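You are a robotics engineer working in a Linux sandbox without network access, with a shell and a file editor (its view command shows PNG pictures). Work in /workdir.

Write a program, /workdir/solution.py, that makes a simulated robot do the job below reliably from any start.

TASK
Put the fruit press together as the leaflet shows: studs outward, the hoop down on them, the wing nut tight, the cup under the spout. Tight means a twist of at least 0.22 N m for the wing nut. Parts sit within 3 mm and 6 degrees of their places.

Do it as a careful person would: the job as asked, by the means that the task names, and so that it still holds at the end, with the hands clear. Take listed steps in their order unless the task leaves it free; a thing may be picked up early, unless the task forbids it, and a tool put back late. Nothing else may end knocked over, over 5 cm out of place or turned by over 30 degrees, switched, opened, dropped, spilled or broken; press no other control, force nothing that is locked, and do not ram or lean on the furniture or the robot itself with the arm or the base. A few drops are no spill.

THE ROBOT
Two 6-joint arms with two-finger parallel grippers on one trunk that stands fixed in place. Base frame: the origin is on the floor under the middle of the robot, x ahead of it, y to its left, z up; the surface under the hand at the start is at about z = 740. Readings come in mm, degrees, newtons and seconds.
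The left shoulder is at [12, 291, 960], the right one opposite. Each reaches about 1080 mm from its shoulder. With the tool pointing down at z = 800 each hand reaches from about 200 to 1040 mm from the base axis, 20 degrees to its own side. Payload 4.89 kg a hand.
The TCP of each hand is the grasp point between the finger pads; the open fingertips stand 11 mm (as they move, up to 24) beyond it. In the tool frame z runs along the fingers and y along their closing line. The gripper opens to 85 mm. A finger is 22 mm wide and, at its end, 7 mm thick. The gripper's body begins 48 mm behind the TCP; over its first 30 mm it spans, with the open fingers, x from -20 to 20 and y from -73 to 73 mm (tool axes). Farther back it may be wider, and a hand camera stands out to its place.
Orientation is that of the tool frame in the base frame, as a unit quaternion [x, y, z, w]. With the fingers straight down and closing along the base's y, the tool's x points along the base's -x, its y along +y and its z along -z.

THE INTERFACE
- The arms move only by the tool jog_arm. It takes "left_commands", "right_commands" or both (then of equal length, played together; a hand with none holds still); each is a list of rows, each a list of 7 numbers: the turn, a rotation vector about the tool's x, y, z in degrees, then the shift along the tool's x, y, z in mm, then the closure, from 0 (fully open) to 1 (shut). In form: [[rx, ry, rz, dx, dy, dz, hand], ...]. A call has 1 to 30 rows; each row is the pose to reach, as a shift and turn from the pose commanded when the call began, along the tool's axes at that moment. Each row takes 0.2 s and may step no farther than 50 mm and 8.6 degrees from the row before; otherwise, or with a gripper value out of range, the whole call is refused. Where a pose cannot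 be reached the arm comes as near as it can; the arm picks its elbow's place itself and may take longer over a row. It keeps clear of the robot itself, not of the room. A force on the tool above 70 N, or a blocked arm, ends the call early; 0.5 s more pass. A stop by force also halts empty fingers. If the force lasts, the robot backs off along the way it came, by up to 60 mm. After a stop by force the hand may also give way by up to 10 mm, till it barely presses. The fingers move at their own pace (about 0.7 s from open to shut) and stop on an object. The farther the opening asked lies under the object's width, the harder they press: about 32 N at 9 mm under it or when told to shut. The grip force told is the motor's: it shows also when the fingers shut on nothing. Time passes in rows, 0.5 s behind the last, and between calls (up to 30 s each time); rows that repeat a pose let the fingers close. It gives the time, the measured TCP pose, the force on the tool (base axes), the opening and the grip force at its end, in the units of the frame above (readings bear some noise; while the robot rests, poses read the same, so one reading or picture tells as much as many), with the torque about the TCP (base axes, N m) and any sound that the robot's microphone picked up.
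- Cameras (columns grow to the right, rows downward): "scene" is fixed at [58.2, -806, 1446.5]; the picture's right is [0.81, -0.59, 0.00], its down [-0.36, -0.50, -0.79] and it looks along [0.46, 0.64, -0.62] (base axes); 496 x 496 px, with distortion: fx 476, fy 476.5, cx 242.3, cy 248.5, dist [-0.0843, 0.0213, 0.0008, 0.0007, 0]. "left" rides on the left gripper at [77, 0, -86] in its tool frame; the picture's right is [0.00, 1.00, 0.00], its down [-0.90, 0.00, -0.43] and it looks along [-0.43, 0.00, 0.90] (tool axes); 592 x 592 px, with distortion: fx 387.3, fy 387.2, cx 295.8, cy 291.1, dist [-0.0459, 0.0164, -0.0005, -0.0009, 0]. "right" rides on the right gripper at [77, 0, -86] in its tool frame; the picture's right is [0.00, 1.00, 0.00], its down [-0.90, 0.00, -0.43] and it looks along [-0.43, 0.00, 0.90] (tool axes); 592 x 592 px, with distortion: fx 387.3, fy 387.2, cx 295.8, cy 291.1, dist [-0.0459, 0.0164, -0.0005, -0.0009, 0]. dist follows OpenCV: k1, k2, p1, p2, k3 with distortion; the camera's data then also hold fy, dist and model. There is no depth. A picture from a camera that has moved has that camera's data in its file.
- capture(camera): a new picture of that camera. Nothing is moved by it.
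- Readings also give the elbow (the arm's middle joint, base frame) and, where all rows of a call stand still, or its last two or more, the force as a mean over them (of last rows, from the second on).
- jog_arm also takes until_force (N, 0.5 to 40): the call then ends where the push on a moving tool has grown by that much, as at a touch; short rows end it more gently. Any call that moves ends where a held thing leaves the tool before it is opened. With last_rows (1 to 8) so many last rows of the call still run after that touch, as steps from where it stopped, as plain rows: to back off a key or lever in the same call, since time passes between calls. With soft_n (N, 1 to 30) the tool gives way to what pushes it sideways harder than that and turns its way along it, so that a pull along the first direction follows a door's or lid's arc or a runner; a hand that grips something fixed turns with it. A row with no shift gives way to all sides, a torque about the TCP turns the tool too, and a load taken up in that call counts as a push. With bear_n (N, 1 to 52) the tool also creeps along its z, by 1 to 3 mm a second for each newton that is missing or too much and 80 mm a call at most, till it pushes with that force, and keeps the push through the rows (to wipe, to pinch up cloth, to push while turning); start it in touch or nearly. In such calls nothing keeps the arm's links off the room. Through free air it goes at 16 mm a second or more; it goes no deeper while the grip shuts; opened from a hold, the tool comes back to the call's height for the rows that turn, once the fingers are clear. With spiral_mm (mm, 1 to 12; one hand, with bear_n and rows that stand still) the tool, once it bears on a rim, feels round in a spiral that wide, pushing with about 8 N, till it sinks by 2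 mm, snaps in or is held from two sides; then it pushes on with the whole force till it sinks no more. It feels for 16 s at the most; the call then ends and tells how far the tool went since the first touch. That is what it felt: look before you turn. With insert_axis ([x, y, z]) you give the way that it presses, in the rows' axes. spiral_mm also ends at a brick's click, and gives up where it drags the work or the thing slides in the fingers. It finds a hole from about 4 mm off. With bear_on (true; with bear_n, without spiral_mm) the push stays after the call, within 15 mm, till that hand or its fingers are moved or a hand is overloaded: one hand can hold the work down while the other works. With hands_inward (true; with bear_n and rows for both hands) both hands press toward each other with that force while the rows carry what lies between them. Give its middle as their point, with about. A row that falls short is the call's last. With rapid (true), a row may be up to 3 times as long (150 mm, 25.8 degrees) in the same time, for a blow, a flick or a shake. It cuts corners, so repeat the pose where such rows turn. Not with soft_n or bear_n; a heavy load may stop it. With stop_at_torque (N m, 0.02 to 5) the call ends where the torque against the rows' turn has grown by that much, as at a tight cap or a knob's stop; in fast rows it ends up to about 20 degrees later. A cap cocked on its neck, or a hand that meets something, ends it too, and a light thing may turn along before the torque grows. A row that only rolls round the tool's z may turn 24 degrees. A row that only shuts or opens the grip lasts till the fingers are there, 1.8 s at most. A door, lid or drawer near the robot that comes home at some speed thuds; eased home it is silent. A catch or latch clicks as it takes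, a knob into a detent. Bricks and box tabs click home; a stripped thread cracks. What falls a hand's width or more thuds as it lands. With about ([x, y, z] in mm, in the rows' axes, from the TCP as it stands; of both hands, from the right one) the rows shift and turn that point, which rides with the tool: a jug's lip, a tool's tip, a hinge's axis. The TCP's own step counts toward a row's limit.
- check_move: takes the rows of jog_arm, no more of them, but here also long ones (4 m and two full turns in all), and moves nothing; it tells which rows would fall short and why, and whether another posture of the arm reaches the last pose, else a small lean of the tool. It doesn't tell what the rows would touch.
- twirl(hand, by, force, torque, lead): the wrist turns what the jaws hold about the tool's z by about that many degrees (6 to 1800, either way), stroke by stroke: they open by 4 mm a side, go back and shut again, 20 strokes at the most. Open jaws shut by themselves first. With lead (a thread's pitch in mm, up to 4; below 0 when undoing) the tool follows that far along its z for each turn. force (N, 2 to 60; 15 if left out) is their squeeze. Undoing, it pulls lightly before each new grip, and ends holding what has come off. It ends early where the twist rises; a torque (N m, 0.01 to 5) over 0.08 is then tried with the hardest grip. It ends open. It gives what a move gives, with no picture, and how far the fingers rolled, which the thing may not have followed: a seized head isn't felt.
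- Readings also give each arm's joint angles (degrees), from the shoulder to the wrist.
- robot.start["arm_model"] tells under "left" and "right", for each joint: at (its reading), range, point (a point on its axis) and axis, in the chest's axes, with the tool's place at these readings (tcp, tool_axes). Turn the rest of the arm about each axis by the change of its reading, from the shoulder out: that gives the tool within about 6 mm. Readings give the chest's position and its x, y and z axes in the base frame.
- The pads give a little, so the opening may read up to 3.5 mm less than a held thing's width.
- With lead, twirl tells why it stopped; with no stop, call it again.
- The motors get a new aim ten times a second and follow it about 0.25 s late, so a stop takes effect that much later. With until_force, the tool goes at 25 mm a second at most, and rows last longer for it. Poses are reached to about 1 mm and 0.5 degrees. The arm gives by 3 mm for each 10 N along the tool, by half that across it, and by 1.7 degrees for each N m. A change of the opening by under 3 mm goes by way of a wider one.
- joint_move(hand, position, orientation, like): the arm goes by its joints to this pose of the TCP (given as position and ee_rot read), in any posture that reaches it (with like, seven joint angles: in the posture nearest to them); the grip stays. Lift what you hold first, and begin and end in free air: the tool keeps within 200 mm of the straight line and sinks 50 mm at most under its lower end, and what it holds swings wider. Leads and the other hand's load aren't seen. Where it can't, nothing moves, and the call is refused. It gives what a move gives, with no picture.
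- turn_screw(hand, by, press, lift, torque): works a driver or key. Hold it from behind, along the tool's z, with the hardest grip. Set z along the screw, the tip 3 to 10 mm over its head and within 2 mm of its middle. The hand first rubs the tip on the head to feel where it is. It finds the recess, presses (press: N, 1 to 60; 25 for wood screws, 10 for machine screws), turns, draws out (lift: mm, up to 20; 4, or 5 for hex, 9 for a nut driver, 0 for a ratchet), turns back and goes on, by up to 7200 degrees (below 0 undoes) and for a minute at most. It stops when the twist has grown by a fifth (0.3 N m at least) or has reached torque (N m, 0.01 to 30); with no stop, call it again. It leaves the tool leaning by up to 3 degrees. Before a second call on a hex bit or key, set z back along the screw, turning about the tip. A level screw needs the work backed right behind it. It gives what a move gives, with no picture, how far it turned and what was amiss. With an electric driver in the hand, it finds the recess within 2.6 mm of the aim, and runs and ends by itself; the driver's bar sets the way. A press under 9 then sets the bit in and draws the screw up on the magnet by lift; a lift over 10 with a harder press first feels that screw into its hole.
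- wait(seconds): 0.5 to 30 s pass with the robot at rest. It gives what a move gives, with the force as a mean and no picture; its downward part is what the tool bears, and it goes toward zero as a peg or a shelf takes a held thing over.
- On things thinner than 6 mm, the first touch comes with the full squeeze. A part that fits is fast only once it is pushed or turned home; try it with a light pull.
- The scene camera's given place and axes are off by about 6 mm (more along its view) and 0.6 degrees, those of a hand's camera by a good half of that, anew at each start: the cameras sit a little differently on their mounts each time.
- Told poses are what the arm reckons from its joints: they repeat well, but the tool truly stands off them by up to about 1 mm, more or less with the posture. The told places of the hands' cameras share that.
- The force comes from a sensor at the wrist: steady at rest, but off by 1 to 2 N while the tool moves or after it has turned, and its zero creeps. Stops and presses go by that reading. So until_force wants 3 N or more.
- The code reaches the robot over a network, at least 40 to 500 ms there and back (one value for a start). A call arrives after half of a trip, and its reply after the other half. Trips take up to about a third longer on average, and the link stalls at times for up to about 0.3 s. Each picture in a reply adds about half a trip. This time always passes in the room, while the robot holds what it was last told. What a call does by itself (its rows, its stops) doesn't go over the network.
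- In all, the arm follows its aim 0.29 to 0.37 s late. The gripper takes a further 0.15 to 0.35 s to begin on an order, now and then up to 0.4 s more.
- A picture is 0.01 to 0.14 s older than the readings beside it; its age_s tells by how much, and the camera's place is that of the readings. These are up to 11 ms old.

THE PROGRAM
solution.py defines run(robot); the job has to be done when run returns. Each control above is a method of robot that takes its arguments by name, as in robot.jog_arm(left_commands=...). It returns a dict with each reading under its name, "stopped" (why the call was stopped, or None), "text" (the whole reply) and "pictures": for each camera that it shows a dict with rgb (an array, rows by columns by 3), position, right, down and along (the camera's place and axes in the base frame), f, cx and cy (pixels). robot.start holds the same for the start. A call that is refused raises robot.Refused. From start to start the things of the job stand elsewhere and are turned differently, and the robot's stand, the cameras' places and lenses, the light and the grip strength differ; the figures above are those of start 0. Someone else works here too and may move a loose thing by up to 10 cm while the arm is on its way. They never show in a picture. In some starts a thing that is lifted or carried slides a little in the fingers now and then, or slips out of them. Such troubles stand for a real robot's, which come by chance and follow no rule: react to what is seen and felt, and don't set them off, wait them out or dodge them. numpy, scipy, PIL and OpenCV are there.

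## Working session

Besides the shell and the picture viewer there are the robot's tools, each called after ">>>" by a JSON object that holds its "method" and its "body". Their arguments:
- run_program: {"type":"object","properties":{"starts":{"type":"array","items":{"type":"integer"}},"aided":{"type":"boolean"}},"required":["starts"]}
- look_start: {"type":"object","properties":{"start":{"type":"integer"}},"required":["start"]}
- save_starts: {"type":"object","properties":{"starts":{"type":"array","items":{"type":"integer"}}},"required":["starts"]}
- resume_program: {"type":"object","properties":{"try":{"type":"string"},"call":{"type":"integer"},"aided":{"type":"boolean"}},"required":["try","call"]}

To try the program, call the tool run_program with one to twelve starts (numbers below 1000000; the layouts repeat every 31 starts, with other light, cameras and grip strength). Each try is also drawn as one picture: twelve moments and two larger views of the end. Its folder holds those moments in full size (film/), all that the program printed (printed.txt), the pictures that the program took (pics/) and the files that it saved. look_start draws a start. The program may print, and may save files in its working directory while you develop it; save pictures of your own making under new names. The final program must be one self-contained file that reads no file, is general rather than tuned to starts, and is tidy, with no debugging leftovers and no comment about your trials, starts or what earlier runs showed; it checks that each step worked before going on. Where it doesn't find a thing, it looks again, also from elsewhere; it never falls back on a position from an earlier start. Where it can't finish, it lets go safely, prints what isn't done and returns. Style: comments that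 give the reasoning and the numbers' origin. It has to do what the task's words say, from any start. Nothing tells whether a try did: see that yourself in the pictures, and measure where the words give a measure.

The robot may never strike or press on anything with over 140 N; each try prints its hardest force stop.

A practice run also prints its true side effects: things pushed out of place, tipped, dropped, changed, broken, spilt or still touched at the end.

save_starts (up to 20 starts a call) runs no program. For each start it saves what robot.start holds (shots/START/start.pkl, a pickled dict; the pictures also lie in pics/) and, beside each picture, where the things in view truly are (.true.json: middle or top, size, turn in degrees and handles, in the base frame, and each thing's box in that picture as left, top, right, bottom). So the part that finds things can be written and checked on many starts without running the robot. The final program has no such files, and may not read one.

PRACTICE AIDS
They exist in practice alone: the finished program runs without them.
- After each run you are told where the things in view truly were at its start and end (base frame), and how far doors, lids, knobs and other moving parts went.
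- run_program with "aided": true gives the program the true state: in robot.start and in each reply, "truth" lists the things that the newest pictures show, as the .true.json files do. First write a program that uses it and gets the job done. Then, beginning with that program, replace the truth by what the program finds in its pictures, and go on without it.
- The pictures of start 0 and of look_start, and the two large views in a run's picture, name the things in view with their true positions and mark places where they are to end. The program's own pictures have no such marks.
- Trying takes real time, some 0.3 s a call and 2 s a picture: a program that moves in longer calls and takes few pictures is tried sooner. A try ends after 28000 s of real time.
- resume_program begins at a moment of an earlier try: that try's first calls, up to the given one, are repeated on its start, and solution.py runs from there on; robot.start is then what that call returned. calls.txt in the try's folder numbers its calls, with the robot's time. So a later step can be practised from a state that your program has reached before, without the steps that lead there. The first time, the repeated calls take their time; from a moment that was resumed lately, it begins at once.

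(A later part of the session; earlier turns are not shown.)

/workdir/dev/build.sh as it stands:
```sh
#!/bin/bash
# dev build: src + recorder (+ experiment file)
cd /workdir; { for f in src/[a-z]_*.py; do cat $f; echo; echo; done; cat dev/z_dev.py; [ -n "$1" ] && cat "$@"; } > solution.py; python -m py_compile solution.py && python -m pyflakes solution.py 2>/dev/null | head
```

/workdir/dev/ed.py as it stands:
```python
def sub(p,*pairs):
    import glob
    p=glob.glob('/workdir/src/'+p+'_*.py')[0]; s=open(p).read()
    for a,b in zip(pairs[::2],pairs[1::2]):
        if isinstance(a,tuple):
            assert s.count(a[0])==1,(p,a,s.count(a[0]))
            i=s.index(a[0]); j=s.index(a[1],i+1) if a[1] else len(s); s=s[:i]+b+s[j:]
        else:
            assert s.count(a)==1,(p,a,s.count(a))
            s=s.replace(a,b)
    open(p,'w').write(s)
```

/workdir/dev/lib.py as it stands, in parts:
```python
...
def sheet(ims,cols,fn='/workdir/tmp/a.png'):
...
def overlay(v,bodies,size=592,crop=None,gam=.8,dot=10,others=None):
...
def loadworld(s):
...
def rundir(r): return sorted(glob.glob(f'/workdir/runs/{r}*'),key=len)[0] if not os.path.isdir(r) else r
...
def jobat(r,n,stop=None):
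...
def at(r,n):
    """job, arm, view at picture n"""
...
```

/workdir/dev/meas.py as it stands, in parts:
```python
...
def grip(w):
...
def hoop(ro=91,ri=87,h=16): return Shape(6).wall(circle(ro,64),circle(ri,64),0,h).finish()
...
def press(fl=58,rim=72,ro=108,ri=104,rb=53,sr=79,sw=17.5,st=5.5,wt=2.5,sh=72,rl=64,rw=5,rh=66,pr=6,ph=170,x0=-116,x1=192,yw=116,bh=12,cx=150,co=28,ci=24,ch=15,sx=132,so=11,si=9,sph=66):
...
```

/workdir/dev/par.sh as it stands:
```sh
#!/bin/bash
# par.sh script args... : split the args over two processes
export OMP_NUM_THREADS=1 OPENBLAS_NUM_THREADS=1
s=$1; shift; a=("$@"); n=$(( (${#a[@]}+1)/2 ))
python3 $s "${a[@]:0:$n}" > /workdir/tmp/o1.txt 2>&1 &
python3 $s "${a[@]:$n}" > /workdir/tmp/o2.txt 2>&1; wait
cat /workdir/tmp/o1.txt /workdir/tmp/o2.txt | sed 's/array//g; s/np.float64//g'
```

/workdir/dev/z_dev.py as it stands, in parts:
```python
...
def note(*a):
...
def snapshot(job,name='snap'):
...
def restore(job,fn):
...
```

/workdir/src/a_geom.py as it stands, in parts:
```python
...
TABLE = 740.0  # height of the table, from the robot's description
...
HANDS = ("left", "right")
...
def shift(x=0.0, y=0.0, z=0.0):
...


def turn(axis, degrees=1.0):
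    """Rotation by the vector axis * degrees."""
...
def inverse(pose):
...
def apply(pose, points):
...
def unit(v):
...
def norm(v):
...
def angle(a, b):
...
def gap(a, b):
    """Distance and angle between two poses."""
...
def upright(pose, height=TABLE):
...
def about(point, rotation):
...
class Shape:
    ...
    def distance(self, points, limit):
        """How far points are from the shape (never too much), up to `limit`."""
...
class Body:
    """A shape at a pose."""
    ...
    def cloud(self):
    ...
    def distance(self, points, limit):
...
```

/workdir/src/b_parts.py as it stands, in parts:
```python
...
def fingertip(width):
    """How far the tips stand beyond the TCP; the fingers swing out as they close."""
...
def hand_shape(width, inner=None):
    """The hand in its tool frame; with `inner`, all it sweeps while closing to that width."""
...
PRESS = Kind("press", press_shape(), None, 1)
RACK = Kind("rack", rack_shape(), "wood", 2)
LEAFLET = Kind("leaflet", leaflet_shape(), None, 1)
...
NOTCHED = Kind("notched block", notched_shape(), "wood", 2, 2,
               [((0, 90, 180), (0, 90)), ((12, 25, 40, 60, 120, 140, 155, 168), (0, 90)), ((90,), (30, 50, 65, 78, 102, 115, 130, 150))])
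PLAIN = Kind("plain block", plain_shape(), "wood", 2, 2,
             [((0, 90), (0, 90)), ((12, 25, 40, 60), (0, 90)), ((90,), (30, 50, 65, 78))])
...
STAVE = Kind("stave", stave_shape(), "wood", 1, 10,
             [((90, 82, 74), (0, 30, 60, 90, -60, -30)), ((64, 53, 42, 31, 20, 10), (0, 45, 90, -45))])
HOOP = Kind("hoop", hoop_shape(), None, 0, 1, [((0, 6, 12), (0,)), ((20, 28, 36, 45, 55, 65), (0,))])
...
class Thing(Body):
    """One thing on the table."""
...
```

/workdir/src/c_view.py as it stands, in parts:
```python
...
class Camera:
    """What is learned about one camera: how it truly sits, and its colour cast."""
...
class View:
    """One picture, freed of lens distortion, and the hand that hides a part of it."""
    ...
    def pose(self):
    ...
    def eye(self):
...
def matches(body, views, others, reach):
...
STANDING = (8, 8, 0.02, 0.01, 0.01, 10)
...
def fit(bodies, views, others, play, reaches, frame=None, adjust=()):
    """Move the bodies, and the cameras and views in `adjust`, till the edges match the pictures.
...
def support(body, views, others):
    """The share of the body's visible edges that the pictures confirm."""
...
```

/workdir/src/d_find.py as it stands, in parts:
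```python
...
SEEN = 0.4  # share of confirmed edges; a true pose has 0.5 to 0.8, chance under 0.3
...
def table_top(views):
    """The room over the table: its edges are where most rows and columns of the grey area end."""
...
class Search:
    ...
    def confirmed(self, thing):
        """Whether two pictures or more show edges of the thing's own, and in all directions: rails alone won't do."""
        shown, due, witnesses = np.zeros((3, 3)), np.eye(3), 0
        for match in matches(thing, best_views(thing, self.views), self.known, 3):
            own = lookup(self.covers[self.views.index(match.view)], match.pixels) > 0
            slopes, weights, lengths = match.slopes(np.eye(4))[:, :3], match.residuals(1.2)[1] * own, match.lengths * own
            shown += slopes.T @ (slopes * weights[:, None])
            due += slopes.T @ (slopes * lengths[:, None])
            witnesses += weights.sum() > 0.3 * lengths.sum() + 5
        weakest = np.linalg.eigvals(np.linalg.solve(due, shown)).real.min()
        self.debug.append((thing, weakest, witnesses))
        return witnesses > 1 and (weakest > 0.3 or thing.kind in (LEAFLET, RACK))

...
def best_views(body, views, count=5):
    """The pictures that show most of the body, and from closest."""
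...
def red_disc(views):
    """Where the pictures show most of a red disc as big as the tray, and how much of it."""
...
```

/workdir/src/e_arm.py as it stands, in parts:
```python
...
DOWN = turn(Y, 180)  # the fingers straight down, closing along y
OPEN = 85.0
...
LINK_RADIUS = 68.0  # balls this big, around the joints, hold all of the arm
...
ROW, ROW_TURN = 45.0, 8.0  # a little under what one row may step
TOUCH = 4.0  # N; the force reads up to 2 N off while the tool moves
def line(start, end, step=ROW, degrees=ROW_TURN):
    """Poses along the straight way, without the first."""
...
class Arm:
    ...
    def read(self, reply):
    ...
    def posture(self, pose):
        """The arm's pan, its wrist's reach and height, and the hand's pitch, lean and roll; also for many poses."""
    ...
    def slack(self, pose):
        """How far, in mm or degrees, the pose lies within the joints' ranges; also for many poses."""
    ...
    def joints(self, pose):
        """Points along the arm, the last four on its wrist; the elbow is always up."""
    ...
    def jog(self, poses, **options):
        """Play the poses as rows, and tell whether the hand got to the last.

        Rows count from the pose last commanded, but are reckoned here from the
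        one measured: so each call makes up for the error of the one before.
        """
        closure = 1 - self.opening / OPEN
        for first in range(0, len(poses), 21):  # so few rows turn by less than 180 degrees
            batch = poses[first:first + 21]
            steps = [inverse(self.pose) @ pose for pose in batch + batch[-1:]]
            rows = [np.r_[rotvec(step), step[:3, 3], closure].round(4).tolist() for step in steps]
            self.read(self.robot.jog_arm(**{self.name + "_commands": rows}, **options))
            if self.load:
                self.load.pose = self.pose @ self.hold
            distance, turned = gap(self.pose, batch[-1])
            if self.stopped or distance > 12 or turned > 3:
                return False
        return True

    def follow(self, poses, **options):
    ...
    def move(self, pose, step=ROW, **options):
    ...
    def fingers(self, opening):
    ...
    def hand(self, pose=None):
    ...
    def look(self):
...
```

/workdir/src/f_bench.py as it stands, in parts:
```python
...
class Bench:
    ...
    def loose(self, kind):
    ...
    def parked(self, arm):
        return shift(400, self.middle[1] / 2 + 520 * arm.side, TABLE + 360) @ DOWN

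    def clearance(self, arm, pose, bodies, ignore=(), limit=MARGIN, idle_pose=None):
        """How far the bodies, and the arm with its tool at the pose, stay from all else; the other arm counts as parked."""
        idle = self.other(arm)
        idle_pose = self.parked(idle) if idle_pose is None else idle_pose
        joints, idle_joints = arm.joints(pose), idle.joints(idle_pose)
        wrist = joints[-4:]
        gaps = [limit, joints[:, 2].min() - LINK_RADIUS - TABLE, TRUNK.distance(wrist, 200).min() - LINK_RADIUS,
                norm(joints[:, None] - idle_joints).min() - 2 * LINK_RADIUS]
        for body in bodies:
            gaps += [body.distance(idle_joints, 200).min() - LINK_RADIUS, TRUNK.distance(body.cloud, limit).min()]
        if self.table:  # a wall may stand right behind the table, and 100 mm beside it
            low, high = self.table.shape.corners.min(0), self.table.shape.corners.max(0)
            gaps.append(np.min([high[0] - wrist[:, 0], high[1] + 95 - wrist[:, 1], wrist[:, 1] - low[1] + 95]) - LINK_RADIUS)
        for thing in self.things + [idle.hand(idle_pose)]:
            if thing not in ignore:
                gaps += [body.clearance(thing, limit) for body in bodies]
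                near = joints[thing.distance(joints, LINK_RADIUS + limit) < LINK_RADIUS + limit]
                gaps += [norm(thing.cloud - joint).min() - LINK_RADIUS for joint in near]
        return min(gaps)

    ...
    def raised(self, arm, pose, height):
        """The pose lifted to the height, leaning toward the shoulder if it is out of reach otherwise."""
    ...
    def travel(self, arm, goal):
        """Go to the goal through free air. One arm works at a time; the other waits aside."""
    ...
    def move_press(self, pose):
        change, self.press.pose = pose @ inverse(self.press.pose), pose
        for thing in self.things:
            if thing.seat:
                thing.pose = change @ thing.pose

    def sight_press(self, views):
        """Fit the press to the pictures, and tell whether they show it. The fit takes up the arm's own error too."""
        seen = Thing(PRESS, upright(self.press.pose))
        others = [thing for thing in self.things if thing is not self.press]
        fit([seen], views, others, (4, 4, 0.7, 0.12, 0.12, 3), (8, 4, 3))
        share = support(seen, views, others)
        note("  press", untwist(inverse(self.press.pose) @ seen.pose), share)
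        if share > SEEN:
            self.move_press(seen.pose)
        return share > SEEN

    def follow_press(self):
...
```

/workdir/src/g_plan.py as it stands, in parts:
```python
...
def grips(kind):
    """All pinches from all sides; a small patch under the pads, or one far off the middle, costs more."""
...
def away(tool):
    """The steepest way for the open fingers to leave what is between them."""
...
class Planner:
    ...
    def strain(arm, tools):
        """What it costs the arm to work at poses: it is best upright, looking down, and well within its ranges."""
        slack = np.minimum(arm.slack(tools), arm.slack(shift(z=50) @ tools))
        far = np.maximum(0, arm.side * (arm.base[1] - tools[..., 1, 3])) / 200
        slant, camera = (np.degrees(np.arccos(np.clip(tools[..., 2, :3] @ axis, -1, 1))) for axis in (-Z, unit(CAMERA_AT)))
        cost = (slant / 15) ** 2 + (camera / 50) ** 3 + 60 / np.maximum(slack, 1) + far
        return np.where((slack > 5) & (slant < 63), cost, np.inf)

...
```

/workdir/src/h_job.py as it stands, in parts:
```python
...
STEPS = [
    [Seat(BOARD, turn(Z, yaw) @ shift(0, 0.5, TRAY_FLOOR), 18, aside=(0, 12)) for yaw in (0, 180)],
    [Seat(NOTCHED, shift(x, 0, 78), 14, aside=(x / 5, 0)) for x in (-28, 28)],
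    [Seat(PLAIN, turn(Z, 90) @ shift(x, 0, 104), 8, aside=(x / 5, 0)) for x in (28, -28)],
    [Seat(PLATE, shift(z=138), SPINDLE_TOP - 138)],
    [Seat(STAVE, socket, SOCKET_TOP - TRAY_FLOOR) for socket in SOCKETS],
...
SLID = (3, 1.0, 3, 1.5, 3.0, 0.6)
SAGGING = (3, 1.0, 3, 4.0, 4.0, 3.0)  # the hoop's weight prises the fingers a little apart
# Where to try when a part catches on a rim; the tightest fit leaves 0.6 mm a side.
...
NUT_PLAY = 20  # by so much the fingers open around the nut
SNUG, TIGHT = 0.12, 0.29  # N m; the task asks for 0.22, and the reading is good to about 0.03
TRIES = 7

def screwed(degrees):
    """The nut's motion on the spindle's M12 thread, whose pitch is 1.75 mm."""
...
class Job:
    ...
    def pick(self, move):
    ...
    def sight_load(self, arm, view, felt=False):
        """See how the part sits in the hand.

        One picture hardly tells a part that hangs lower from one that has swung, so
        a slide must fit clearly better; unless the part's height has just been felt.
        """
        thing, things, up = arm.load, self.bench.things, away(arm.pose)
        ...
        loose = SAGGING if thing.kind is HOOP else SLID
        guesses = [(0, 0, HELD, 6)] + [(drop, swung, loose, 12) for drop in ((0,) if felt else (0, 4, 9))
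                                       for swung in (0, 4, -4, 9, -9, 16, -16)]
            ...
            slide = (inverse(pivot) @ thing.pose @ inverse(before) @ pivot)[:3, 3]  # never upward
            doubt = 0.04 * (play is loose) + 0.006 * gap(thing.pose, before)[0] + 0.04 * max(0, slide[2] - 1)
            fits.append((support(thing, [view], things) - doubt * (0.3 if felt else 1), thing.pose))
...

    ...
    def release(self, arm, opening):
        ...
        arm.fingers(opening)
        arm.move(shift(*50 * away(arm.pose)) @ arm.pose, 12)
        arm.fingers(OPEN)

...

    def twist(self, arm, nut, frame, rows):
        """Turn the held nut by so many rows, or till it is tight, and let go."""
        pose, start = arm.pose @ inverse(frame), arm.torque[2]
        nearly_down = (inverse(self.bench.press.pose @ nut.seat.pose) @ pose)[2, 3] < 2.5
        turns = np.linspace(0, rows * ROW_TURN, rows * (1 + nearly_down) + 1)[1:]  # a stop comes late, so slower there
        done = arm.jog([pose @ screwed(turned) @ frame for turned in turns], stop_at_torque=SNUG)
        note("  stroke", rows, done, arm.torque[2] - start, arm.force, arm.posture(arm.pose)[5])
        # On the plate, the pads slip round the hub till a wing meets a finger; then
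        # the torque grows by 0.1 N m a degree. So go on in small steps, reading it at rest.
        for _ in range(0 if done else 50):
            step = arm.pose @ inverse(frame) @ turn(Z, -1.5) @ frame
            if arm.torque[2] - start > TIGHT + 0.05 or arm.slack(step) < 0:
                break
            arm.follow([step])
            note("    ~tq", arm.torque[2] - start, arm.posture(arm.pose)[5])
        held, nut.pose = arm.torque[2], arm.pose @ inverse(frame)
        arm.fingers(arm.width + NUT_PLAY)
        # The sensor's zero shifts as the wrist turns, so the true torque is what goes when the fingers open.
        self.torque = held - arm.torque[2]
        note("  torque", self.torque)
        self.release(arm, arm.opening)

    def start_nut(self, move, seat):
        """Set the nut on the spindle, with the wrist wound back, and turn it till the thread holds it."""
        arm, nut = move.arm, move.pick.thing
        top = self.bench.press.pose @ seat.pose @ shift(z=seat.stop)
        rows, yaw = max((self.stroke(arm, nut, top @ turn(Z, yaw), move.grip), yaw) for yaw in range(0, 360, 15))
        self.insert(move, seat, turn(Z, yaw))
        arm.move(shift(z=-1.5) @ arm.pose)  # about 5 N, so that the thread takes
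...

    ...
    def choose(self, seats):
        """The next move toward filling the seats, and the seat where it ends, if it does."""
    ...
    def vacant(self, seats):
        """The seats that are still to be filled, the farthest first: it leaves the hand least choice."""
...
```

```bash
cd /workdir; for s in 93 100 105 109 111 119; do grep -E "stroke|torque| nut " runs/019_start$s/notes.txt | tail -6 | cut -d' ' -f2- | sed 's/\[[^]]*\]//; s/  */ /g' | tr '\n' ';'; echo; done; cat > tmp/t.py <<'E'
exec(open('/workdir/dev/lib.py').read())
job=jobat('019_start93',88); b=job.bench
for a in b.arms: print(a.pose[:3,3],a.posture(a.pose), b.parked(a)[:3,3])
m,seat=job.choose(job.vacant(STEPS[0])); a=m.arm; T=m.pick.pose@m.grip.frame; print(a.name,T[:3,3],a.posture(T),m.cost)
b.arms[1].pose=b.parked(b.arms[1])
for z in (0,55,100,200,300): 
    p=shift(z=z)@T; print(z,b.clearance(a,p,[Body(hand_shape(OPEN,0),p)]),norm(a.joints(p)[:,None]-b.arms[1].joints(b.arms[1].pose)).min()-136)
E
python tmp/t.py; grep -h SLID runs/019*/notes.txt | head -0; for s in 93 94 99 100 105 109 111 119; do awk -v s=$s '/ pick /{p=$3" "$4" "$5" "$6" "$7" "$8} /SLID/{if(p!~/cup/ && !(s==94 && p~/plain/)){l=$0; getline; print s, p, l, $2,$5,$6,$7}}' runs/019_start$s/notes.txt; done | sed 's/  */ /g'
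```

```text
 stroke 25 True 0.03 -166.18; torque 0.04; nut 1.08 0.72; stroke 42 False -0.09 123.06; torque 0.37; nut 0.38 0.70;
 stroke 23 True 0.05 -167.67; torque 0.06; nut 0.78 0.65; stroke 42 False -0.14 122.44; torque 0.44; nut 0.00 0.75;
 stroke 33 False 0.03 44.47; torque 0.10; nut 0.45 0.68; stroke 40 False -0.13 149.21; torque 0.30; nut 0.92 0.74;
 stroke 42 True -0.02 -169.73; torque -0.01; nut 0.69 0.67; stroke 25 False -0.19 -46.20; torque 0.46; nut 0.00 0.69;
 stroke 42 True 0.04 -168.41; torque 0.02; nut 1.12 0.60; stroke 25 False -0.06 -31.29; torque 0.35; nut 0.00 0.62;
 stroke 23 True 0.01 -166.97; torque 0.03; nut 0.39 0.70; stroke 42 False -0.07 122.91; torque 0.32; nut 0.00 0.73;
[ 399.42  502.02 1098.66] [ 36.22 222.44 380.78   0.07  -0.09 -35.87] [ 400.    501.48 1100.  ]
[626.43 -38.95 893.7 ] [ 22.51 570.65 176.36   0.39   0.27 -19.76] [ 400.   -538.52 1100.  ]
left [ 357.22 -403.35  779.51] [-61.35 765.1   61.51   0.     0.     6.29] 30.019732807451675
0 -9.86999999999999 36.48397828342894
55 18.0 53.491744052857314
100 -2.5481688507847196 67.26093768198587
200 0.8837589186890256 6.838581012369019
300 -56.602434003387884 -56.602434003387884
93 right notched block 24 tilt 0 139 load [1.6 0.9 -1.4 0.6 1 -0.1] 0.58 0.56 SLID peck [0.5 -0.5 -1.6]
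93 right plain block 24 tilt 0 176 load [0.9 0.7 -0.2 0 3.1 -0.1] 0.81 0.74 SLID peck [-0.1 -0.3 -0.1]
93 left stave 9.80 tilt 15 [-0.2 274 load [-0.2 -0.2 -3.8 0 -0.1 0.2] 0.73 0.70 SLID peck [0.6 0.3 -0.6]
93 left stave 9.80 tilt 0 [-0.2 310 load [-1.1 -0.5 -3 -0.5 0 -0.1] 0.78 0.75 SLID peck [0.1 0 0.9]
93 left hoop 3 tilt 45 [0.5 420 load [-0.8 0.1 -2.5 -2.4 -1.3 -1.8] 0.74 0.15 SLID peck [0.7 0 -2.1]
93 right wing nut 24.60 tilt 15 439 load [-0.1 1 2.4 0.2 -0.1 0.8] 0.52 0.52 SLID peck [0.3 0.5 1.5]
94 right notched block 24 tilt 30 170 load [-1.8 0.5 -0.3 0.5 -9.6 0] 0.75 0.72 SLID peck [-0.4 0.6 0.3]
99 right stave 31.40 tilt 30 [0.3 222 load [0.1 0.5 1.1 -0.9 2.3 -0.1] 0.75 0.65 SLID peck [-0.3 0.7 17.8]
99 right stave 31.40 tilt 30 [0.3 237 load [-0.5 0 -0.5 0 -0.9 -0.1] 0.86 0.85 SLID peck [0 0.4 17.3]
99 right stave 9.80 tilt 0 [-0.4 385 load [-1.8 0.6 2.6 -0.3 -0.5 0] 0.61 0.60 SLID peck [0.2 0.2 2.3]
105 left half-round board 29.40 tilt 15 54 load [0.6 0.4 -2.9 0.4 1 0] 0.67 0.58 SLID peck [-0.1 -0.1 0.2]
105 right notched block 34 tilt 30 135 load [0.2 0.1 -5.6 -0.4 1.2 0] 0.78 0.50 SLID snap 
105 left stave 9.80 tilt 0 [0 249 load [-1.6 0.3 3.7 -0.2 -0.9 0] 0.75 0.74 SLID peck [-0.2 0.7 2.8]
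105 left hoop 3 tilt 45 [0 438 load [-0.8 0.3 -6.1 -0.3 1 0.7] 0.71 0.69 SLID peck [-0.1 0.8 -2]
111 left hoop 3 tilt 45 [0.2 392 load [-0.2 0.3 -3.2 -2.2 1.5 -0.5] 0.69 0.67 SLID peck [0 -0.3 -2.3]
```

```bash
cd /workdir; cat > tmp/t.py <<'E'
exec(open('/workdir/dev/lib.py').read())
import re
OVER=about(17*Z,turn(Y,180))
def ev(t,V,W,play):
    out=[]
    for k,f in ((PLAIN,np.eye(4)),(NOTCHED,np.eye(4)),(NOTCHED,OVER)):
        q=Thing(k,upright(t.pose)@f); O=[w for w in W if w is not t]; fit([q],V,O,play,(6,3)); out.append(support(q,V,O))
    return '%s %2.0f %3.0f %3.0f|'%(t.kind.name[0],100*out[0],100*(out[1]-out[0]),100*(out[2]-out[0]))
for s in sys.argv[1:]:
  if len(s)<3:
    D,C,V,W=loadworld(s); print(s,*[ev(t,best_views(t,V),W,STANDING) for t in W if t.kind in (PLAIN,NOTCHED)])
  else:
    o=[]
    for l in open(rundir(s)+'/notes.txt'):
        if re.match(r'\d+ pick \w+ (notch|plain)',l) and len(o)<5:
            job,arm,v=at(s,int(l.split()[0])); W=job.bench.things; t=min([t for t in W if t.kind in (PLAIN,NOTCHED)],key=lambda t:norm(t.centre-arm.pose[:3,3])); o.append(ev(t,[v],W,STANDING) if abs(t.pose[2,2])>.99 else '-')
    print(s,*o)
E
dev/par.sh tmp/t.py 0 1 2 3 6 7 8 10 12 13 16 19 24 26 27 28 019_start{93,94,99,100,105,109,111,119}
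```

```text
0 p 81 -27  -6| p 84 -29  -6| n 70   4  -5| n 66   5  -4|
1 p 69 -24  -7| p 71   5  -4| n 66   5  -3| n 69 -26  -6|
2 p 85 -28  -8| p 75 -27  -3| n 66  11  -7| n 63   8  -4|
3 p 81 -28  -6| p 70 -26  -3| n 66   8  -9| n 58  11   0|
6 p 70 -26  -3| p 70 -29  -6| n 65   1  -5| n 59   4  -1|
7 p 76 -27  -6| p 67 -26  -2| n 66   8  -6| n 64   9  -7|
8 p 81 -25  -2| p 77 -29  -9| n 65   5  -3| n 64   6  -6|
10 p 85 -28  -6| p 82 -29  -4| n 68   8  -3| n 72   4  -3|
12 p 80 -29  -5| p 76 -27  -4| n 66  12  -3| n 65   7  -4|
13 p 80 -32  -9| p 73 -29  -2| n 70   7  -6| n 63   9  -5|
16 p 83 -30  -5| p 72 -29  -2| n 62   7  -3| n 61   7  -5|
19 p 81 -27  -5| p 78 -29  -4| n 68  12  -7| n 68  10  -6|
24 p 84 -32  -9| p 80 -28  -9| n 68   9  -6| n 69   3  -3|
26 p 77 -30  -7| p 64 -27  -4| n 58   7  -3| n 54   9  -2|
27 p 86 -31  -5| p 79 -25  -3| n 69   7  -6| n 67   9  -4|
28 p 83 -30  -7| p 78 -25  -5| n 69   8  -4| n 60  10  -2|
019_start93 n 74   6   0| n 57  22  -0| p 85 -30   0| p 89 -39   0|
019_start94 n 68  12   0| n 85 -24   0| - - -
019_start99 n 68  10  -0| n 77   7   0| p 92 -32   0| p 92 -44  -0|
019_start100 n 66   6  -0| n 75   8  -0| p 88 -34  -0| p 89 -35  -0|
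019_start105 n 71   6  -0| n 74   8  -0| - - p 80 -26  -0|
019_start109 n 65  14   0| n 72  10  -2| n 68  13   0| p 81 -25  -0| p 77 -28  -0|
019_start111 n 61  20  -0| n 72  11   0| p 84 -31  -0| p 80 -28   0|
019_start119 n 65   8  -0| n 70   9  -0| p 81 -27   0| p 84 -29   0|
```

```bash
cd /workdir; cat > tmp/t.py <<'E'
exec(open('/workdir/dev/lib.py').read())
f=open(rundir('019_start100')+'/log.pkl','rb'); L=[]
while 1:
    try: L.append(pickle.load(f))
    except EOFError: break
for l in L[-4:]:
    c=[v for k,v in l[1].items() if 'comm' in k]; print(l[0],list(l[1]),c and (len(c[0]),c[0][0],c[0][-1]), l[2] if isinstance(l[2],str) else (l[2]['stopped'],l[2].get('right_position'),l[2].get('left_position')))
import re
for s in (93,99,100,105,109,111,119):
    r='019_start%d'%s; T=open(rundir(r)+'/notes.txt').read(); n=int(re.search(r'pick \w+ hoop[\s\S]*?(\d+) +load',T)[1])
    job,arm,v=at(r,n); t=arm.load; before=arm.pose@arm.hold; up=away(arm.pose); o=[]
    for play,z in (((3,1,3,4,4,3),15),((1.2,1,.5,4,4,3),15),((1.2,1,.2,4,4,3),18)):
        pivot=arm.pose@shift(z=z); pivot[:3,0],pivot[:3,2]=np.cross(pivot[:3,1],up),up; F=[]
        for sw in (0,4,-4):
            t.pose=pivot@turn(Y,sw)@inverse(pivot)@before; fit([t],[v],job.bench.things,play,(24,10,4,3),pivot); F.append((support(t,[v],job.bench.things),t.pose))
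        sh,p=max(F,key=lambda f:f[0]); o+=['%.2f'%sh,(p-before)[:3,3].round(1),'%.1f'%angle(p[:3,2],Z)]
    print(s,*o)
E
python tmp/t.py; tail -5 runs/019_start100/notes.txt
```

```text
jog_arm ['left_commands'] (4, [-0.568, -0.204, -0.0117, -1.4616, 2.1697, -3.0801, 0.4765], [-1.7041, -0.6119, -0.0351, -4.3848, 6.509, -9.2403, 0.4765]) (None, [398.1, -427.7, 1101.2], [764.8, -1.2, 797.4])
capture ['camera'] [] (None, None, None)
jog_arm ['left_commands'] (22, [0.0, 0.0, 0.0, 5.9272, 0.0328, -21.4172, 0.4765], [17.8413, -6.2841, -82.9923, 253.5801, -106.5244, -130.7141, 0.4765]) (None, [398.3, -428.1, 1101.0], [800.2, 226.7, 990.0])
jog_arm ['left_commands'] (10, [1.1573, 1.8844, -8.5662, 17.4898, 17.8005, 0.6019, 0.4765], [12.635, 7.5512, -70.4396, 135.017, 117.1562, 5.708, 0.4765]) row 1 steps farther than a row can; nothing moved
93 0.84 [-2.3 -0.8 -6.6] 2.6 0.81 [-3.5 -1.3 -4.8] 3.3 0.81 [-3.5 -1.3 -4.6] 3.4
99 0.86 [1.1 0.6 1.1] 1.8 0.86 [0.5 0.3 2. ] 1.5 0.86 [0.4 0.3 2. ] 1.5
100 0.91 [-0.4  0.5 -1.8] 0.7 0.90 [-0.5  1.4 -0.9] 0.9 0.90 [-0.5  1.4 -0.9] 1.0
105 0.78 [ 0.9 -0.5 -5.3] 1.5 0.75 [ 0.   0.7 -3.3] 2.4 0.73 [ 0.   0.8 -3.5] 2.6
109 0.90 [-0.2 -0.4  0.4] 1.4 0.89 [-0.3  0.2  1.2] 1.1 0.89 [-0.3  0.2  1.2] 1.1
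111 0.69 [-0.1  0.3  1.4] 2.3 0.70 [ 0.  -0.   1.9] 2.0 0.70 [ 0.1 -0.1  1.9] 2.0
119 0.92 [ 0.3  0.8 -1.4] 0.3 0.91 [ 0.6  1.2 -0.6] 0.2 0.91 [ 0.6  1.2 -0.5] 0.2
936   peck -1 0 [0.3 0 3.6] True
940   press [1.2 -0.8 0.8 0 -0.1 1] 0.20
940 TROUBLE the press is not where it was
941 REFUSED jog_arm row 1 steps farther than a row can; nothing moved
941 END real 3165 cpu 198 clock 1947
```

```bash
cd /workdir; python - <<'E'
exec(open('dev/ed.py').read())
sub('e',('        for first in range(0, len(poses), 21)','            steps = ['),'''        for first in range(0, len(poses), 20):  # so few rows turn by less than 180 degrees
            batch = line(self.pose, poses[first]) + poses[first + 1:first + 20]
''')
sub('f',('        idle_pose = self.parked(idle) if','        wrist = joints'),'''        spare = 30 * (idle_pose is None)  # where a move ends, leave room to get there
        idle_pose = self.parked(idle) if spare else idle_pose
        joints, idle_joints = arm.joints(pose), np.vstack([idle.joints(idle_pose), apply(idle_pose, HAND_BALLS)])
''',
'idle_joints).min() - 2 * LINK_RADIUS]','idle_joints).min() - 2 * LINK_RADIUS - spare]',
'body.distance(idle_joints, 200).min() - LINK_RADIUS,','body.distance(idle_joints, 200).min() - LINK_RADIUS - spare,',
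'self.things + [idle.hand(idle_pose)]:','self.things:',
'''        if share > SEEN:
            self.move_press(seen.pose)
        return share > SEEN
''','''        # Little is left to see of the full press; but that it is just where it was speaks for it too.
        shown = share > SEEN - 0.1 * (gap(seen.pose, self.press.pose)[0] < 1.5)
        if shown:
            self.move_press(seen.pose)
        return shown
''',
'520 * arm.side','560 * arm.side')
sub('e','TRUNK = ','HAND_BALLS = [(0, 20, -30), (0, -20, -30), (35, 0, -100), (0, 0, -100), (0, 0, -170)]\nTRUNK = ')
sub('g','far = np.maximum(0, arm.side * (arm.base[1] - tools[..., 1, 3])) / 200','far = (np.maximum(0, arm.side * (arm.base[1] - tools[..., 1, 3])) / 300) ** 2')
sub('d','''        shown, due, witnesses = np.zeros((3, 3)), np.eye(3), 0
        for match in matches(thing, best_views(thing, self.views), self.known, 3):
''','''        views = best_views(thing, self.views)
        # A notched block has nearly all edges of a plain one, but a plain one lacks a good quarter of a notched one's.
        if thing.kind is PLAIN and thing.stands and support(Thing(NOTCHED, thing.pose), views, self.known) > thing.support - 0.1:
            return False
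        shown, due, witnesses = np.zeros((3, 3)), np.eye(3), 0
        for match in matches(thing, views, self.known, 3):
''')
sub('h','SAGGING = (3, 1.0, 3,','SAGGING = (1.5, 1.0, 1,',
'((0,) if felt else (0, 4, 9))','((0,) if felt or thing.kind is HOOP else (0, 4, 9))',
'doubt = 0.04 * (play is loose)','doubt = 0.07 * (play is SLID)',
'        arm.move(shift(*50 * away(arm.pose)) @ arm.pose, 12)\n','''        goal = shift(*50 * away(arm.pose)) @ arm.pose
        arm.jog(line(arm.pose, self.bench.raised(arm, goal, 0), 12))
''',
('    def twist(','    def start_nut'),'''    def twist(self, arm, nut, frame, rows):
        """Turn the held nut by so many rows, or till it is tight, and let go."""
        def torque():  # about the spindle
            return arm.torque[2] + np.cross((arm.pose - self.bench.press.pose)[:3, 3], arm.force)[2]

        pose, start = arm.pose @ inverse(frame), torque()
        end = inverse(self.bench.press.pose @ nut.seat.pose) @ pose @ screwed(rows * ROW_TURN)
        turns = [pose @ screwed(k * ROW_TURN / 2) @ frame for k in range(1, 2 * rows + 1)]
        if end[2, 3] > 1.2:  # twice what the nut's height may be off
            arm.jog(turns[1::2], stop_at_torque=SNUG + DRIFT)
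        elif not arm.jog(turns, stop_at_torque=SNUG):  # a stop comes late, so slower here
            # On the plate, the pads slip round the hub till a wing meets a finger; then
            # the torque grows by 0.1 N m a degree. So go on in small steps, reading it at rest.
            for _ in range(45):
                step = arm.pose @ inverse(frame) @ turn(Z, -1.5) @ frame
                if torque() - start > TIGHT + 0.05 or self.planner.strain(arm, step) == np.inf:
                    break
                arm.follow([step])
                note("    ~tq", torque() - start, arm.posture(arm.pose)[5])
        note("  stroke", rows, arm.stopped, torque() - start, arm.force, arm.posture(arm.pose)[5])
        held, nut.pose = torque(), arm.pose @ inverse(frame)
        arm.fingers(arm.width + NUT_PLAY)
        # The sensor's zero drifts as the wrist turns, so the true torque is what goes when the fingers open.
        self.torque = held - torque()
        note("  torque", self.torque)
        self.release(arm, arm.opening)

''',
'TRIES = 7','DRIFT = 0.25  # N m; by so much the reading may drift over a turn of the wrist\nTRIES = 7')
E
cat > tmp/t.py <<'E'
exec(open('/workdir/dev/lib.py').read())
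ims=[]
for s in (8,27,28,19):
    D,C,V,W=loadworld(s)
    for t in W:
        if t.kind is STAVE and not t.stands:
            print(s,t.centre,t.pose[2,:3],[(o.kind.name,round(t.clearance(o,40),1)) for o in W if o is not t and t.clearance(o,40)<40])
            v=best_views(t,V)[0]; ims.append(overlay(v,[t],400,(*t.centre,120),others=W))
sheet(ims,4)
E
python tmp/t.py | sed 's/np.float64//g'
```

```text
8 [771.88 376.38 746.98] [-0.03 -0.99  0.12] [('press', (1.6)), ('rack', (12.4)), ('stave', (28.6)), ('stave', (1.6))]
8 [865.44 400.78 748.09] [ 0.01  1.   -0.  ] [('press', (33.4)), ('stave', (1.6))]
27 [606.47 288.47 746.93] [ 0.01 -0.99  0.12] [('press', (1.6)), ('pressure plate', (7.0)), ('rack', (0.5))]
28 [731.6  383.92 756.25] [ 1.   -0.01  0.01] [('rack', (21.3)), ('stave', (0.2)), ('stave', (5.9))]
28 [751.74 373.02 756.57] [-0.87 -0.5   0.01] [('hoop', (13.3)), ('stave', (14.4)), ('stave', (5.9))]
```

View /workdir/tmp/a.png

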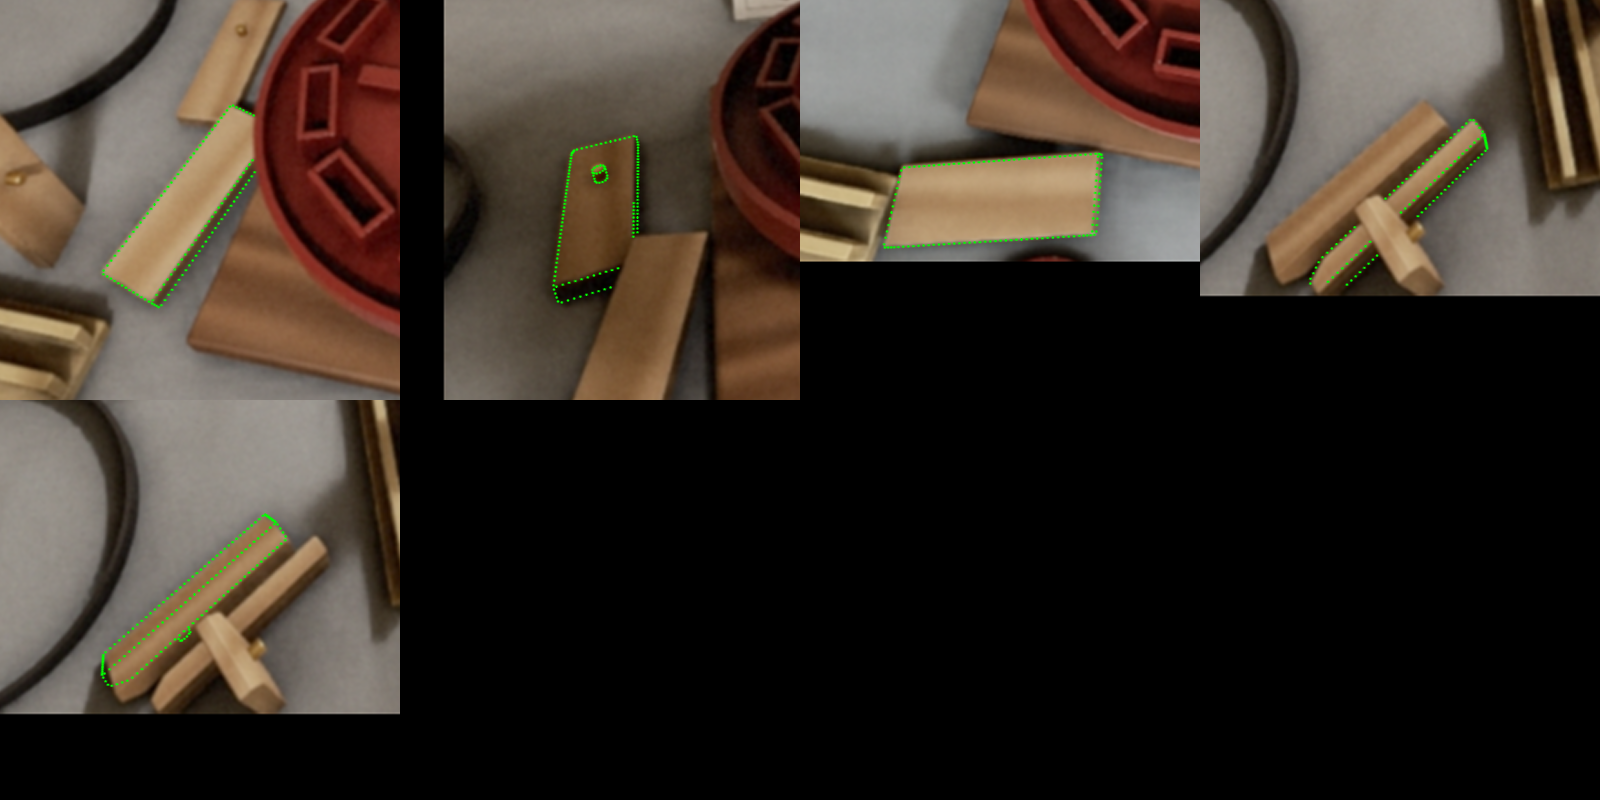

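```bash
cd /workdir; timeout 550 dev/par.sh tmp/pl.py 8 27 10 28 13 24 | cut -c1-110 | sed 's/  */ /g' | grep -E "start|ASIDE|FALLEN|NONE|no free|Error"
```

```text
start 8
 ASIDE FALLEN stave l c32 31.4 [ 0. -2. 80.] tilt 0 0 open 51 39 h 226 t 1.9 0.2
 FALLEN stave l c57 31.4 [ 0. 5. 49.] tilt 45 45 open 51 39 h 266 t 1.7 0.5
 NONE stave 1 28.5
 NONE wing nut 0 0.0
start 27
 NONE stave 1 34.9
start 10
 FALLEN stave l c52 31.4 [ 0. -2. 80.] tilt 30 45 open 51 39 h 290 t 0.3 0.1
start 28
 NONE stave 2 57.2
start 13
 ASIDE FALLEN stave l c30 31.4 [ 0. -2. 18.] tilt 1 0 open 51 39 h 146 t 10.2 0.1
 FALLEN stave l c71 31.4 [ 0. -2. 80.] tilt 56 30 open 51 35 h 309 t 1.1 0.3
 FALLEN stave l c62 31.4 [ 0. 2. 49.] tilt 30 60 open 51 39 h 247 t 0.2 0.5
start 24
 FALLEN stave l c74 9.8 [ 0. 0. 86.] tilt 45 45 open 19 18 h 354 t 0.1 0.3
```

```bash
cd /workdir; cat > tmp/t.py <<'E'
exec(open('/workdir/dev/lib.py').read())
class R: pass
for s in sys.argv[1:]:
    D,C,V,W=loadworld(s); r=R(); r.start=D['start']
    job=Job(r); b=job.bench; b.things=W; b.press=W[0]; b.table=table_top(V); b.middle=W[0].pose[:3,3]
    for a,h in zip(b.arms,HANDS): a.camera=C[h]
    _QUIET[0]=True; os.chdir('/workdir/tmp'); snapshot(job,'w%s_'%s); _QUIET[0]=False
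    b.things=[t for t in W if t.kind in (PRESS,RACK,HOOP,LEAFLET) or not t.stands]
    for t in b.loose(STAVE):
        out=[]
        for g in grips(STAVE):
            T=t.pose@g.frame
            if job.planner.strain(b.arms[0],T)<np.inf:
                h=Body(hand_shape(round(g.width+4),round(g.width)),T)
                if h.bottom>TABLE+1: out.append((*min((round(float(h.clearance(o,12)),1),o.kind.name) for o in b.things if o is not t),g.width,apply(g.frame,fingertip(g.width)*Z).round().tolist(),round(angle(T[:3,2],-Z))))
        print(s,t.centre,len(out),sorted(out)[::-1][:4])
E
dev/par.sh tmp/t.py 8 27 28
cat > dev/x6.py <<'E'
def experiment(robot):
    job=Job(robot); b=job.bench
    red=red_disc([View(robot.capture(camera="scene")["pictures"]["scene"], Camera())])[0]
    s=min((8,27,28),key=lambda s:norm(_pk.load(open('/workdir/tmp/w%d_0.pkl'%s,'rb'))['middle'][:2]-red[:2]))
    restore(job,'/workdir/tmp/w%d_0.pkl'%s); snapshot(job); a=b.arms[0]
    for t in [t for t in b.loose(STAVE) if not t.stands][::-1 if s==8 else 1]:
        d=np.array([0,1.,0]) if s==8 else unit((t.centre-b.press.pose[:3,3])*[1,1,0]) if s==27 else -t.pose[:3,2]*[1,1,0]
        p=apply(t.pose,[0,0,40]); p[2]=t.cloud[norm((t.cloud-p)[:,:2])<12,2].max()
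        T=max((shift(*p)@turn(Z,y)@turn(Y,k)@DOWN@shift(z=-24) for y in range(0,360,15) for k in (0,)),key=lambda T:min(b.clearance(a,T,[Body(hand_shape(0),T)],[t]),a.slack(T))-0.01*job.planner.strain(a,T))
        note(s,p,b.clearance(a,T,[Body(hand_shape(0),T)],[t]))
        b.travel(a,shift(z=90)@T); a.look(); a.fingers(0); a.move(shift(z=8)@T,15); f0=a.force
        a.jog(line(a.pose,shift(z=-5)@T,1.3),until_force=TOUCH); note('touch',(a.pose-T)[:3,3],a.force-f0)
        T=shift(z=-1)@a.pose; a.move(T); note('press',a.force-f0)
        for k in (10,20,30): a.move(shift(*k*d)@T,4); note('drag',a.force-f0)
        a.move(shift(z=90)@a.pose,15); a.fingers(OPEN); a.move(shift(z=90)@T); a.look()
E
dev/build.sh dev/x6.py
```

```text
8 [771.88 376.38 746.98] 144 [(6.9, 'press', 31.4, [0.0, -5.0, 18.0], 37), (6.9, 'press', 31.4, [0.0, -5.0, 18.0], 37), (6.1, 'rack', 31.4, [0.0, -2.0, 18.0], 37), (6.1, 'rack', 31.4, [0.0, -2.0, 18.0], 37)]
8 [865.44 400.78 748.09] 38 [(12.0, 'hoop', 31.4, [0.0, 2.0, 80.0], 15), (12.0, 'hoop', 31.4, [0.0, 0.0, 80.0], 15), (8.8, 'press', 31.4, [0.0, 5.0, 80.0], 0), (8.4, 'press', 31.4, [0.0, 2.0, 80.0], 0)]
27 [606.47 288.47 746.93] 165 [(5.3, 'press', 31.4, [0.0, -5.0, 18.0], 22), (5.3, 'press', 31.4, [0.0, -5.0, 18.0], 22), (3.1, 'press', 31.4, [0.0, -2.0, 18.0], 22), (3.1, 'press', 31.4, [0.0, -2.0, 18.0], 22)]
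28 [731.6  383.92 756.25] 53 [(-3.6, 'stave', 9.8, [0.0, 0.0, 14.0], 45), (-3.7, 'rack', 9.8, [0.0, 0.0, 14.0], 45), (-5.5, 'stave', 9.8, [0.0, 0.0, 86.0], 45), (-5.5, 'stave', 9.8, [0.0, 0.0, 86.0], 45)]
28 [751.74 373.02 756.57] 43 [(0.2, 'stave', 9.8, [0.0, 0.0, 86.0], 52), (0.2, 'stave', 9.8, [0.0, 0.0, 86.0], 52), (-1.6, 'stave', 9.8, [0.0, 0.0, 86.0], 41), (-2.0, 'stave', 9.8, [0.0, 0.0, 79.0], 52)]
```

>>> {"method": "run_program", "body": {"starts": [8,28]}}

```text
start 8: the program ran to its end; ended at 56 s after 28 calls; force stops 0; side effects: none; picture: runs/021_start8/film.png
truly, at the start (base frame, mm): press base middle [820.0, 194.0, 825.0], turned -90.0 degrees; basket stave middle [629.0, 727.0, 789.0], turned -121.0 degrees; basket stave middle [727.0, 576.0, 789.0], turned 80.0 degrees; basket stave middle [586.0, 422.0, 789.0], turned -80.0 degrees; basket stave middle [771.0, 377.0, 747.0], turned 75.0 degrees; basket stave middle [596.0, 562.0, 789.0], turned 31.0 degrees; basket stave middle [746.0, 683.0, 789.0], turned -115.0 degrees; basket stave middle [698.0, 700.0, 789.0], turned -33.0 degrees; basket stave middle [619.0, 369.0, 789.0], turned -157.0 degrees; basket stave middle [864.0, 401.0, 748.0], turned -86.0 degrees; basket stave middle [743.0, 438.0, 789.0], turned 5.0 degrees; iron hoop middle [872.0, 550.0, 748.0], turned -3.0 degrees; half round board middle [645.0, -250.0, 754.0], turned 117.0 degrees; notched block middle [601.0, -61.0, 757.0], turned -175.0 degrees; plain block middle [953.0, -268.0, 757.0], turned -167.0 degrees; half round board middle [804.0, -69.0, 754.0], turned -70.0 degrees
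truly, at the end (base frame, mm): press base middle [820.0, 194.0, 825.0], turned -90.0 degrees; basket stave middle [629.0, 727.0, 789.0], turned -121.0 degrees; basket stave middle [727.0, 576.0, 789.0], turned 80.0 degrees; basket stave middle [586.0, 422.0, 789.0], turned -80.0 degrees; basket stave middle [770.0, 407.0, 747.0], turned 76.0 degrees; basket stave middle [596.0, 562.0, 789.0], turned 31.0 degrees; basket stave middle [746.0, 683.0, 789.0], turned -115.0 degrees; basket stave middle [698.0, 700.0, 789.0], turned -33.0 degrees; basket stave middle [619.0, 369.0, 789.0], turned -157.0 degrees; basket stave middle [864.0, 431.0, 748.0], turned -86.0 degrees; basket stave middle [743.0, 438.0, 789.0], turned 5.0 degrees; iron hoop middle [872.0, 550.0, 748.0], turned -3.0 degrees; half round board middle [645.0, -250.0, 754.0], turned 117.0 degrees; notched block middle [601.0, -61.0, 757.0], turned -175.0 degrees; plain block middle [953.0, -268.0, 757.0], turned -167.0 degrees; half round board middle [804.0, -69.0, 754.0], turned -70.0 degrees

start 28: the program ran to its end; ended at 50 s after 28 calls; force stops 0; side effects: none; picture: runs/021_start28/film.png
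truly, at the start (base frame, mm): press base middle [790.0, -61.0, 825.0], turned -88.0 degrees; basket stave middle [752.0, 375.0, 752.0], turned 122.0 degrees; basket stave middle [733.0, 384.0, 756.0], turned 126.0 degrees; basket stave middle [859.0, 152.0, 789.0], turned 56.0 degrees; basket stave middle [798.0, 138.0, 789.0], turned -106.0 degrees; basket stave middle [713.0, 196.0, 789.0], turned -136.0 degrees; basket stave middle [612.0, 297.0, 799.0], turned 109.0 degrees; basket stave middle [529.0, 201.0, 789.0], turned -72.0 degrees; basket stave middle [637.0, 496.0, 789.0], turned 126.0 degrees; basket stave middle [725.0, 408.0, 789.0], turned -59.0 degrees; basket stave middle [558.0, -59.0, 789.0], turned -122.0 degrees; iron hoop middle [881.0, 313.0, 748.0], turned -108.0 degrees; half round board middle [573.0, -375.0, 754.0], turned 66.0 degrees; notched block middle [591.0, -256.0, 757.0], turned 87.0 degrees; plain block middle [827.0, -357.0, 757.0], turned -90.0 degrees; half round board middle [707.0, -318.0, 754.0], turned -91.0 degrees
truly, at the end (base frame, mm): press base middle [790.0, -61.0, 825.0], turned -88.0 degrees; basket stave middle [750.0, 366.0, 747.0], turned 127.0 degrees; basket stave middle [706.0, 368.0, 756.0], turned -83.0 degrees; basket stave middle [859.0, 152.0, 789.0], turned 56.0 degrees; basket stave middle [798.0, 138.0, 789.0], turned -106.0 degrees; basket stave middle [713.0, 196.0, 789.0], turned -136.0 degrees; basket stave middle [612.0, 297.0, 799.0], turned 109.0 degrees; basket stave middle [529.0, 201.0, 789.0], turned -72.0 degrees; basket stave middle [637.0, 496.0, 789.0], turned 126.0 degrees; basket stave middle [725.0, 408.0, 789.0], turned -59.0 degrees; basket stave middle [558.0, -59.0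, 789.0], turned -122.0 degrees; iron hoop middle [881.0, 313.0, 748.0], turned -108.0 degrees; half round board middle [573.0, -375.0, 754.0], turned 66.0 degrees; notched block middle [591.0, -256.0, 757.0], turned 87.0 degrees; plain block middle [827.0, -357.0, 757.0], turned -90.0 degrees; half round board middle [707.0, -318.0, 754.0], turned -91.0 degrees
```

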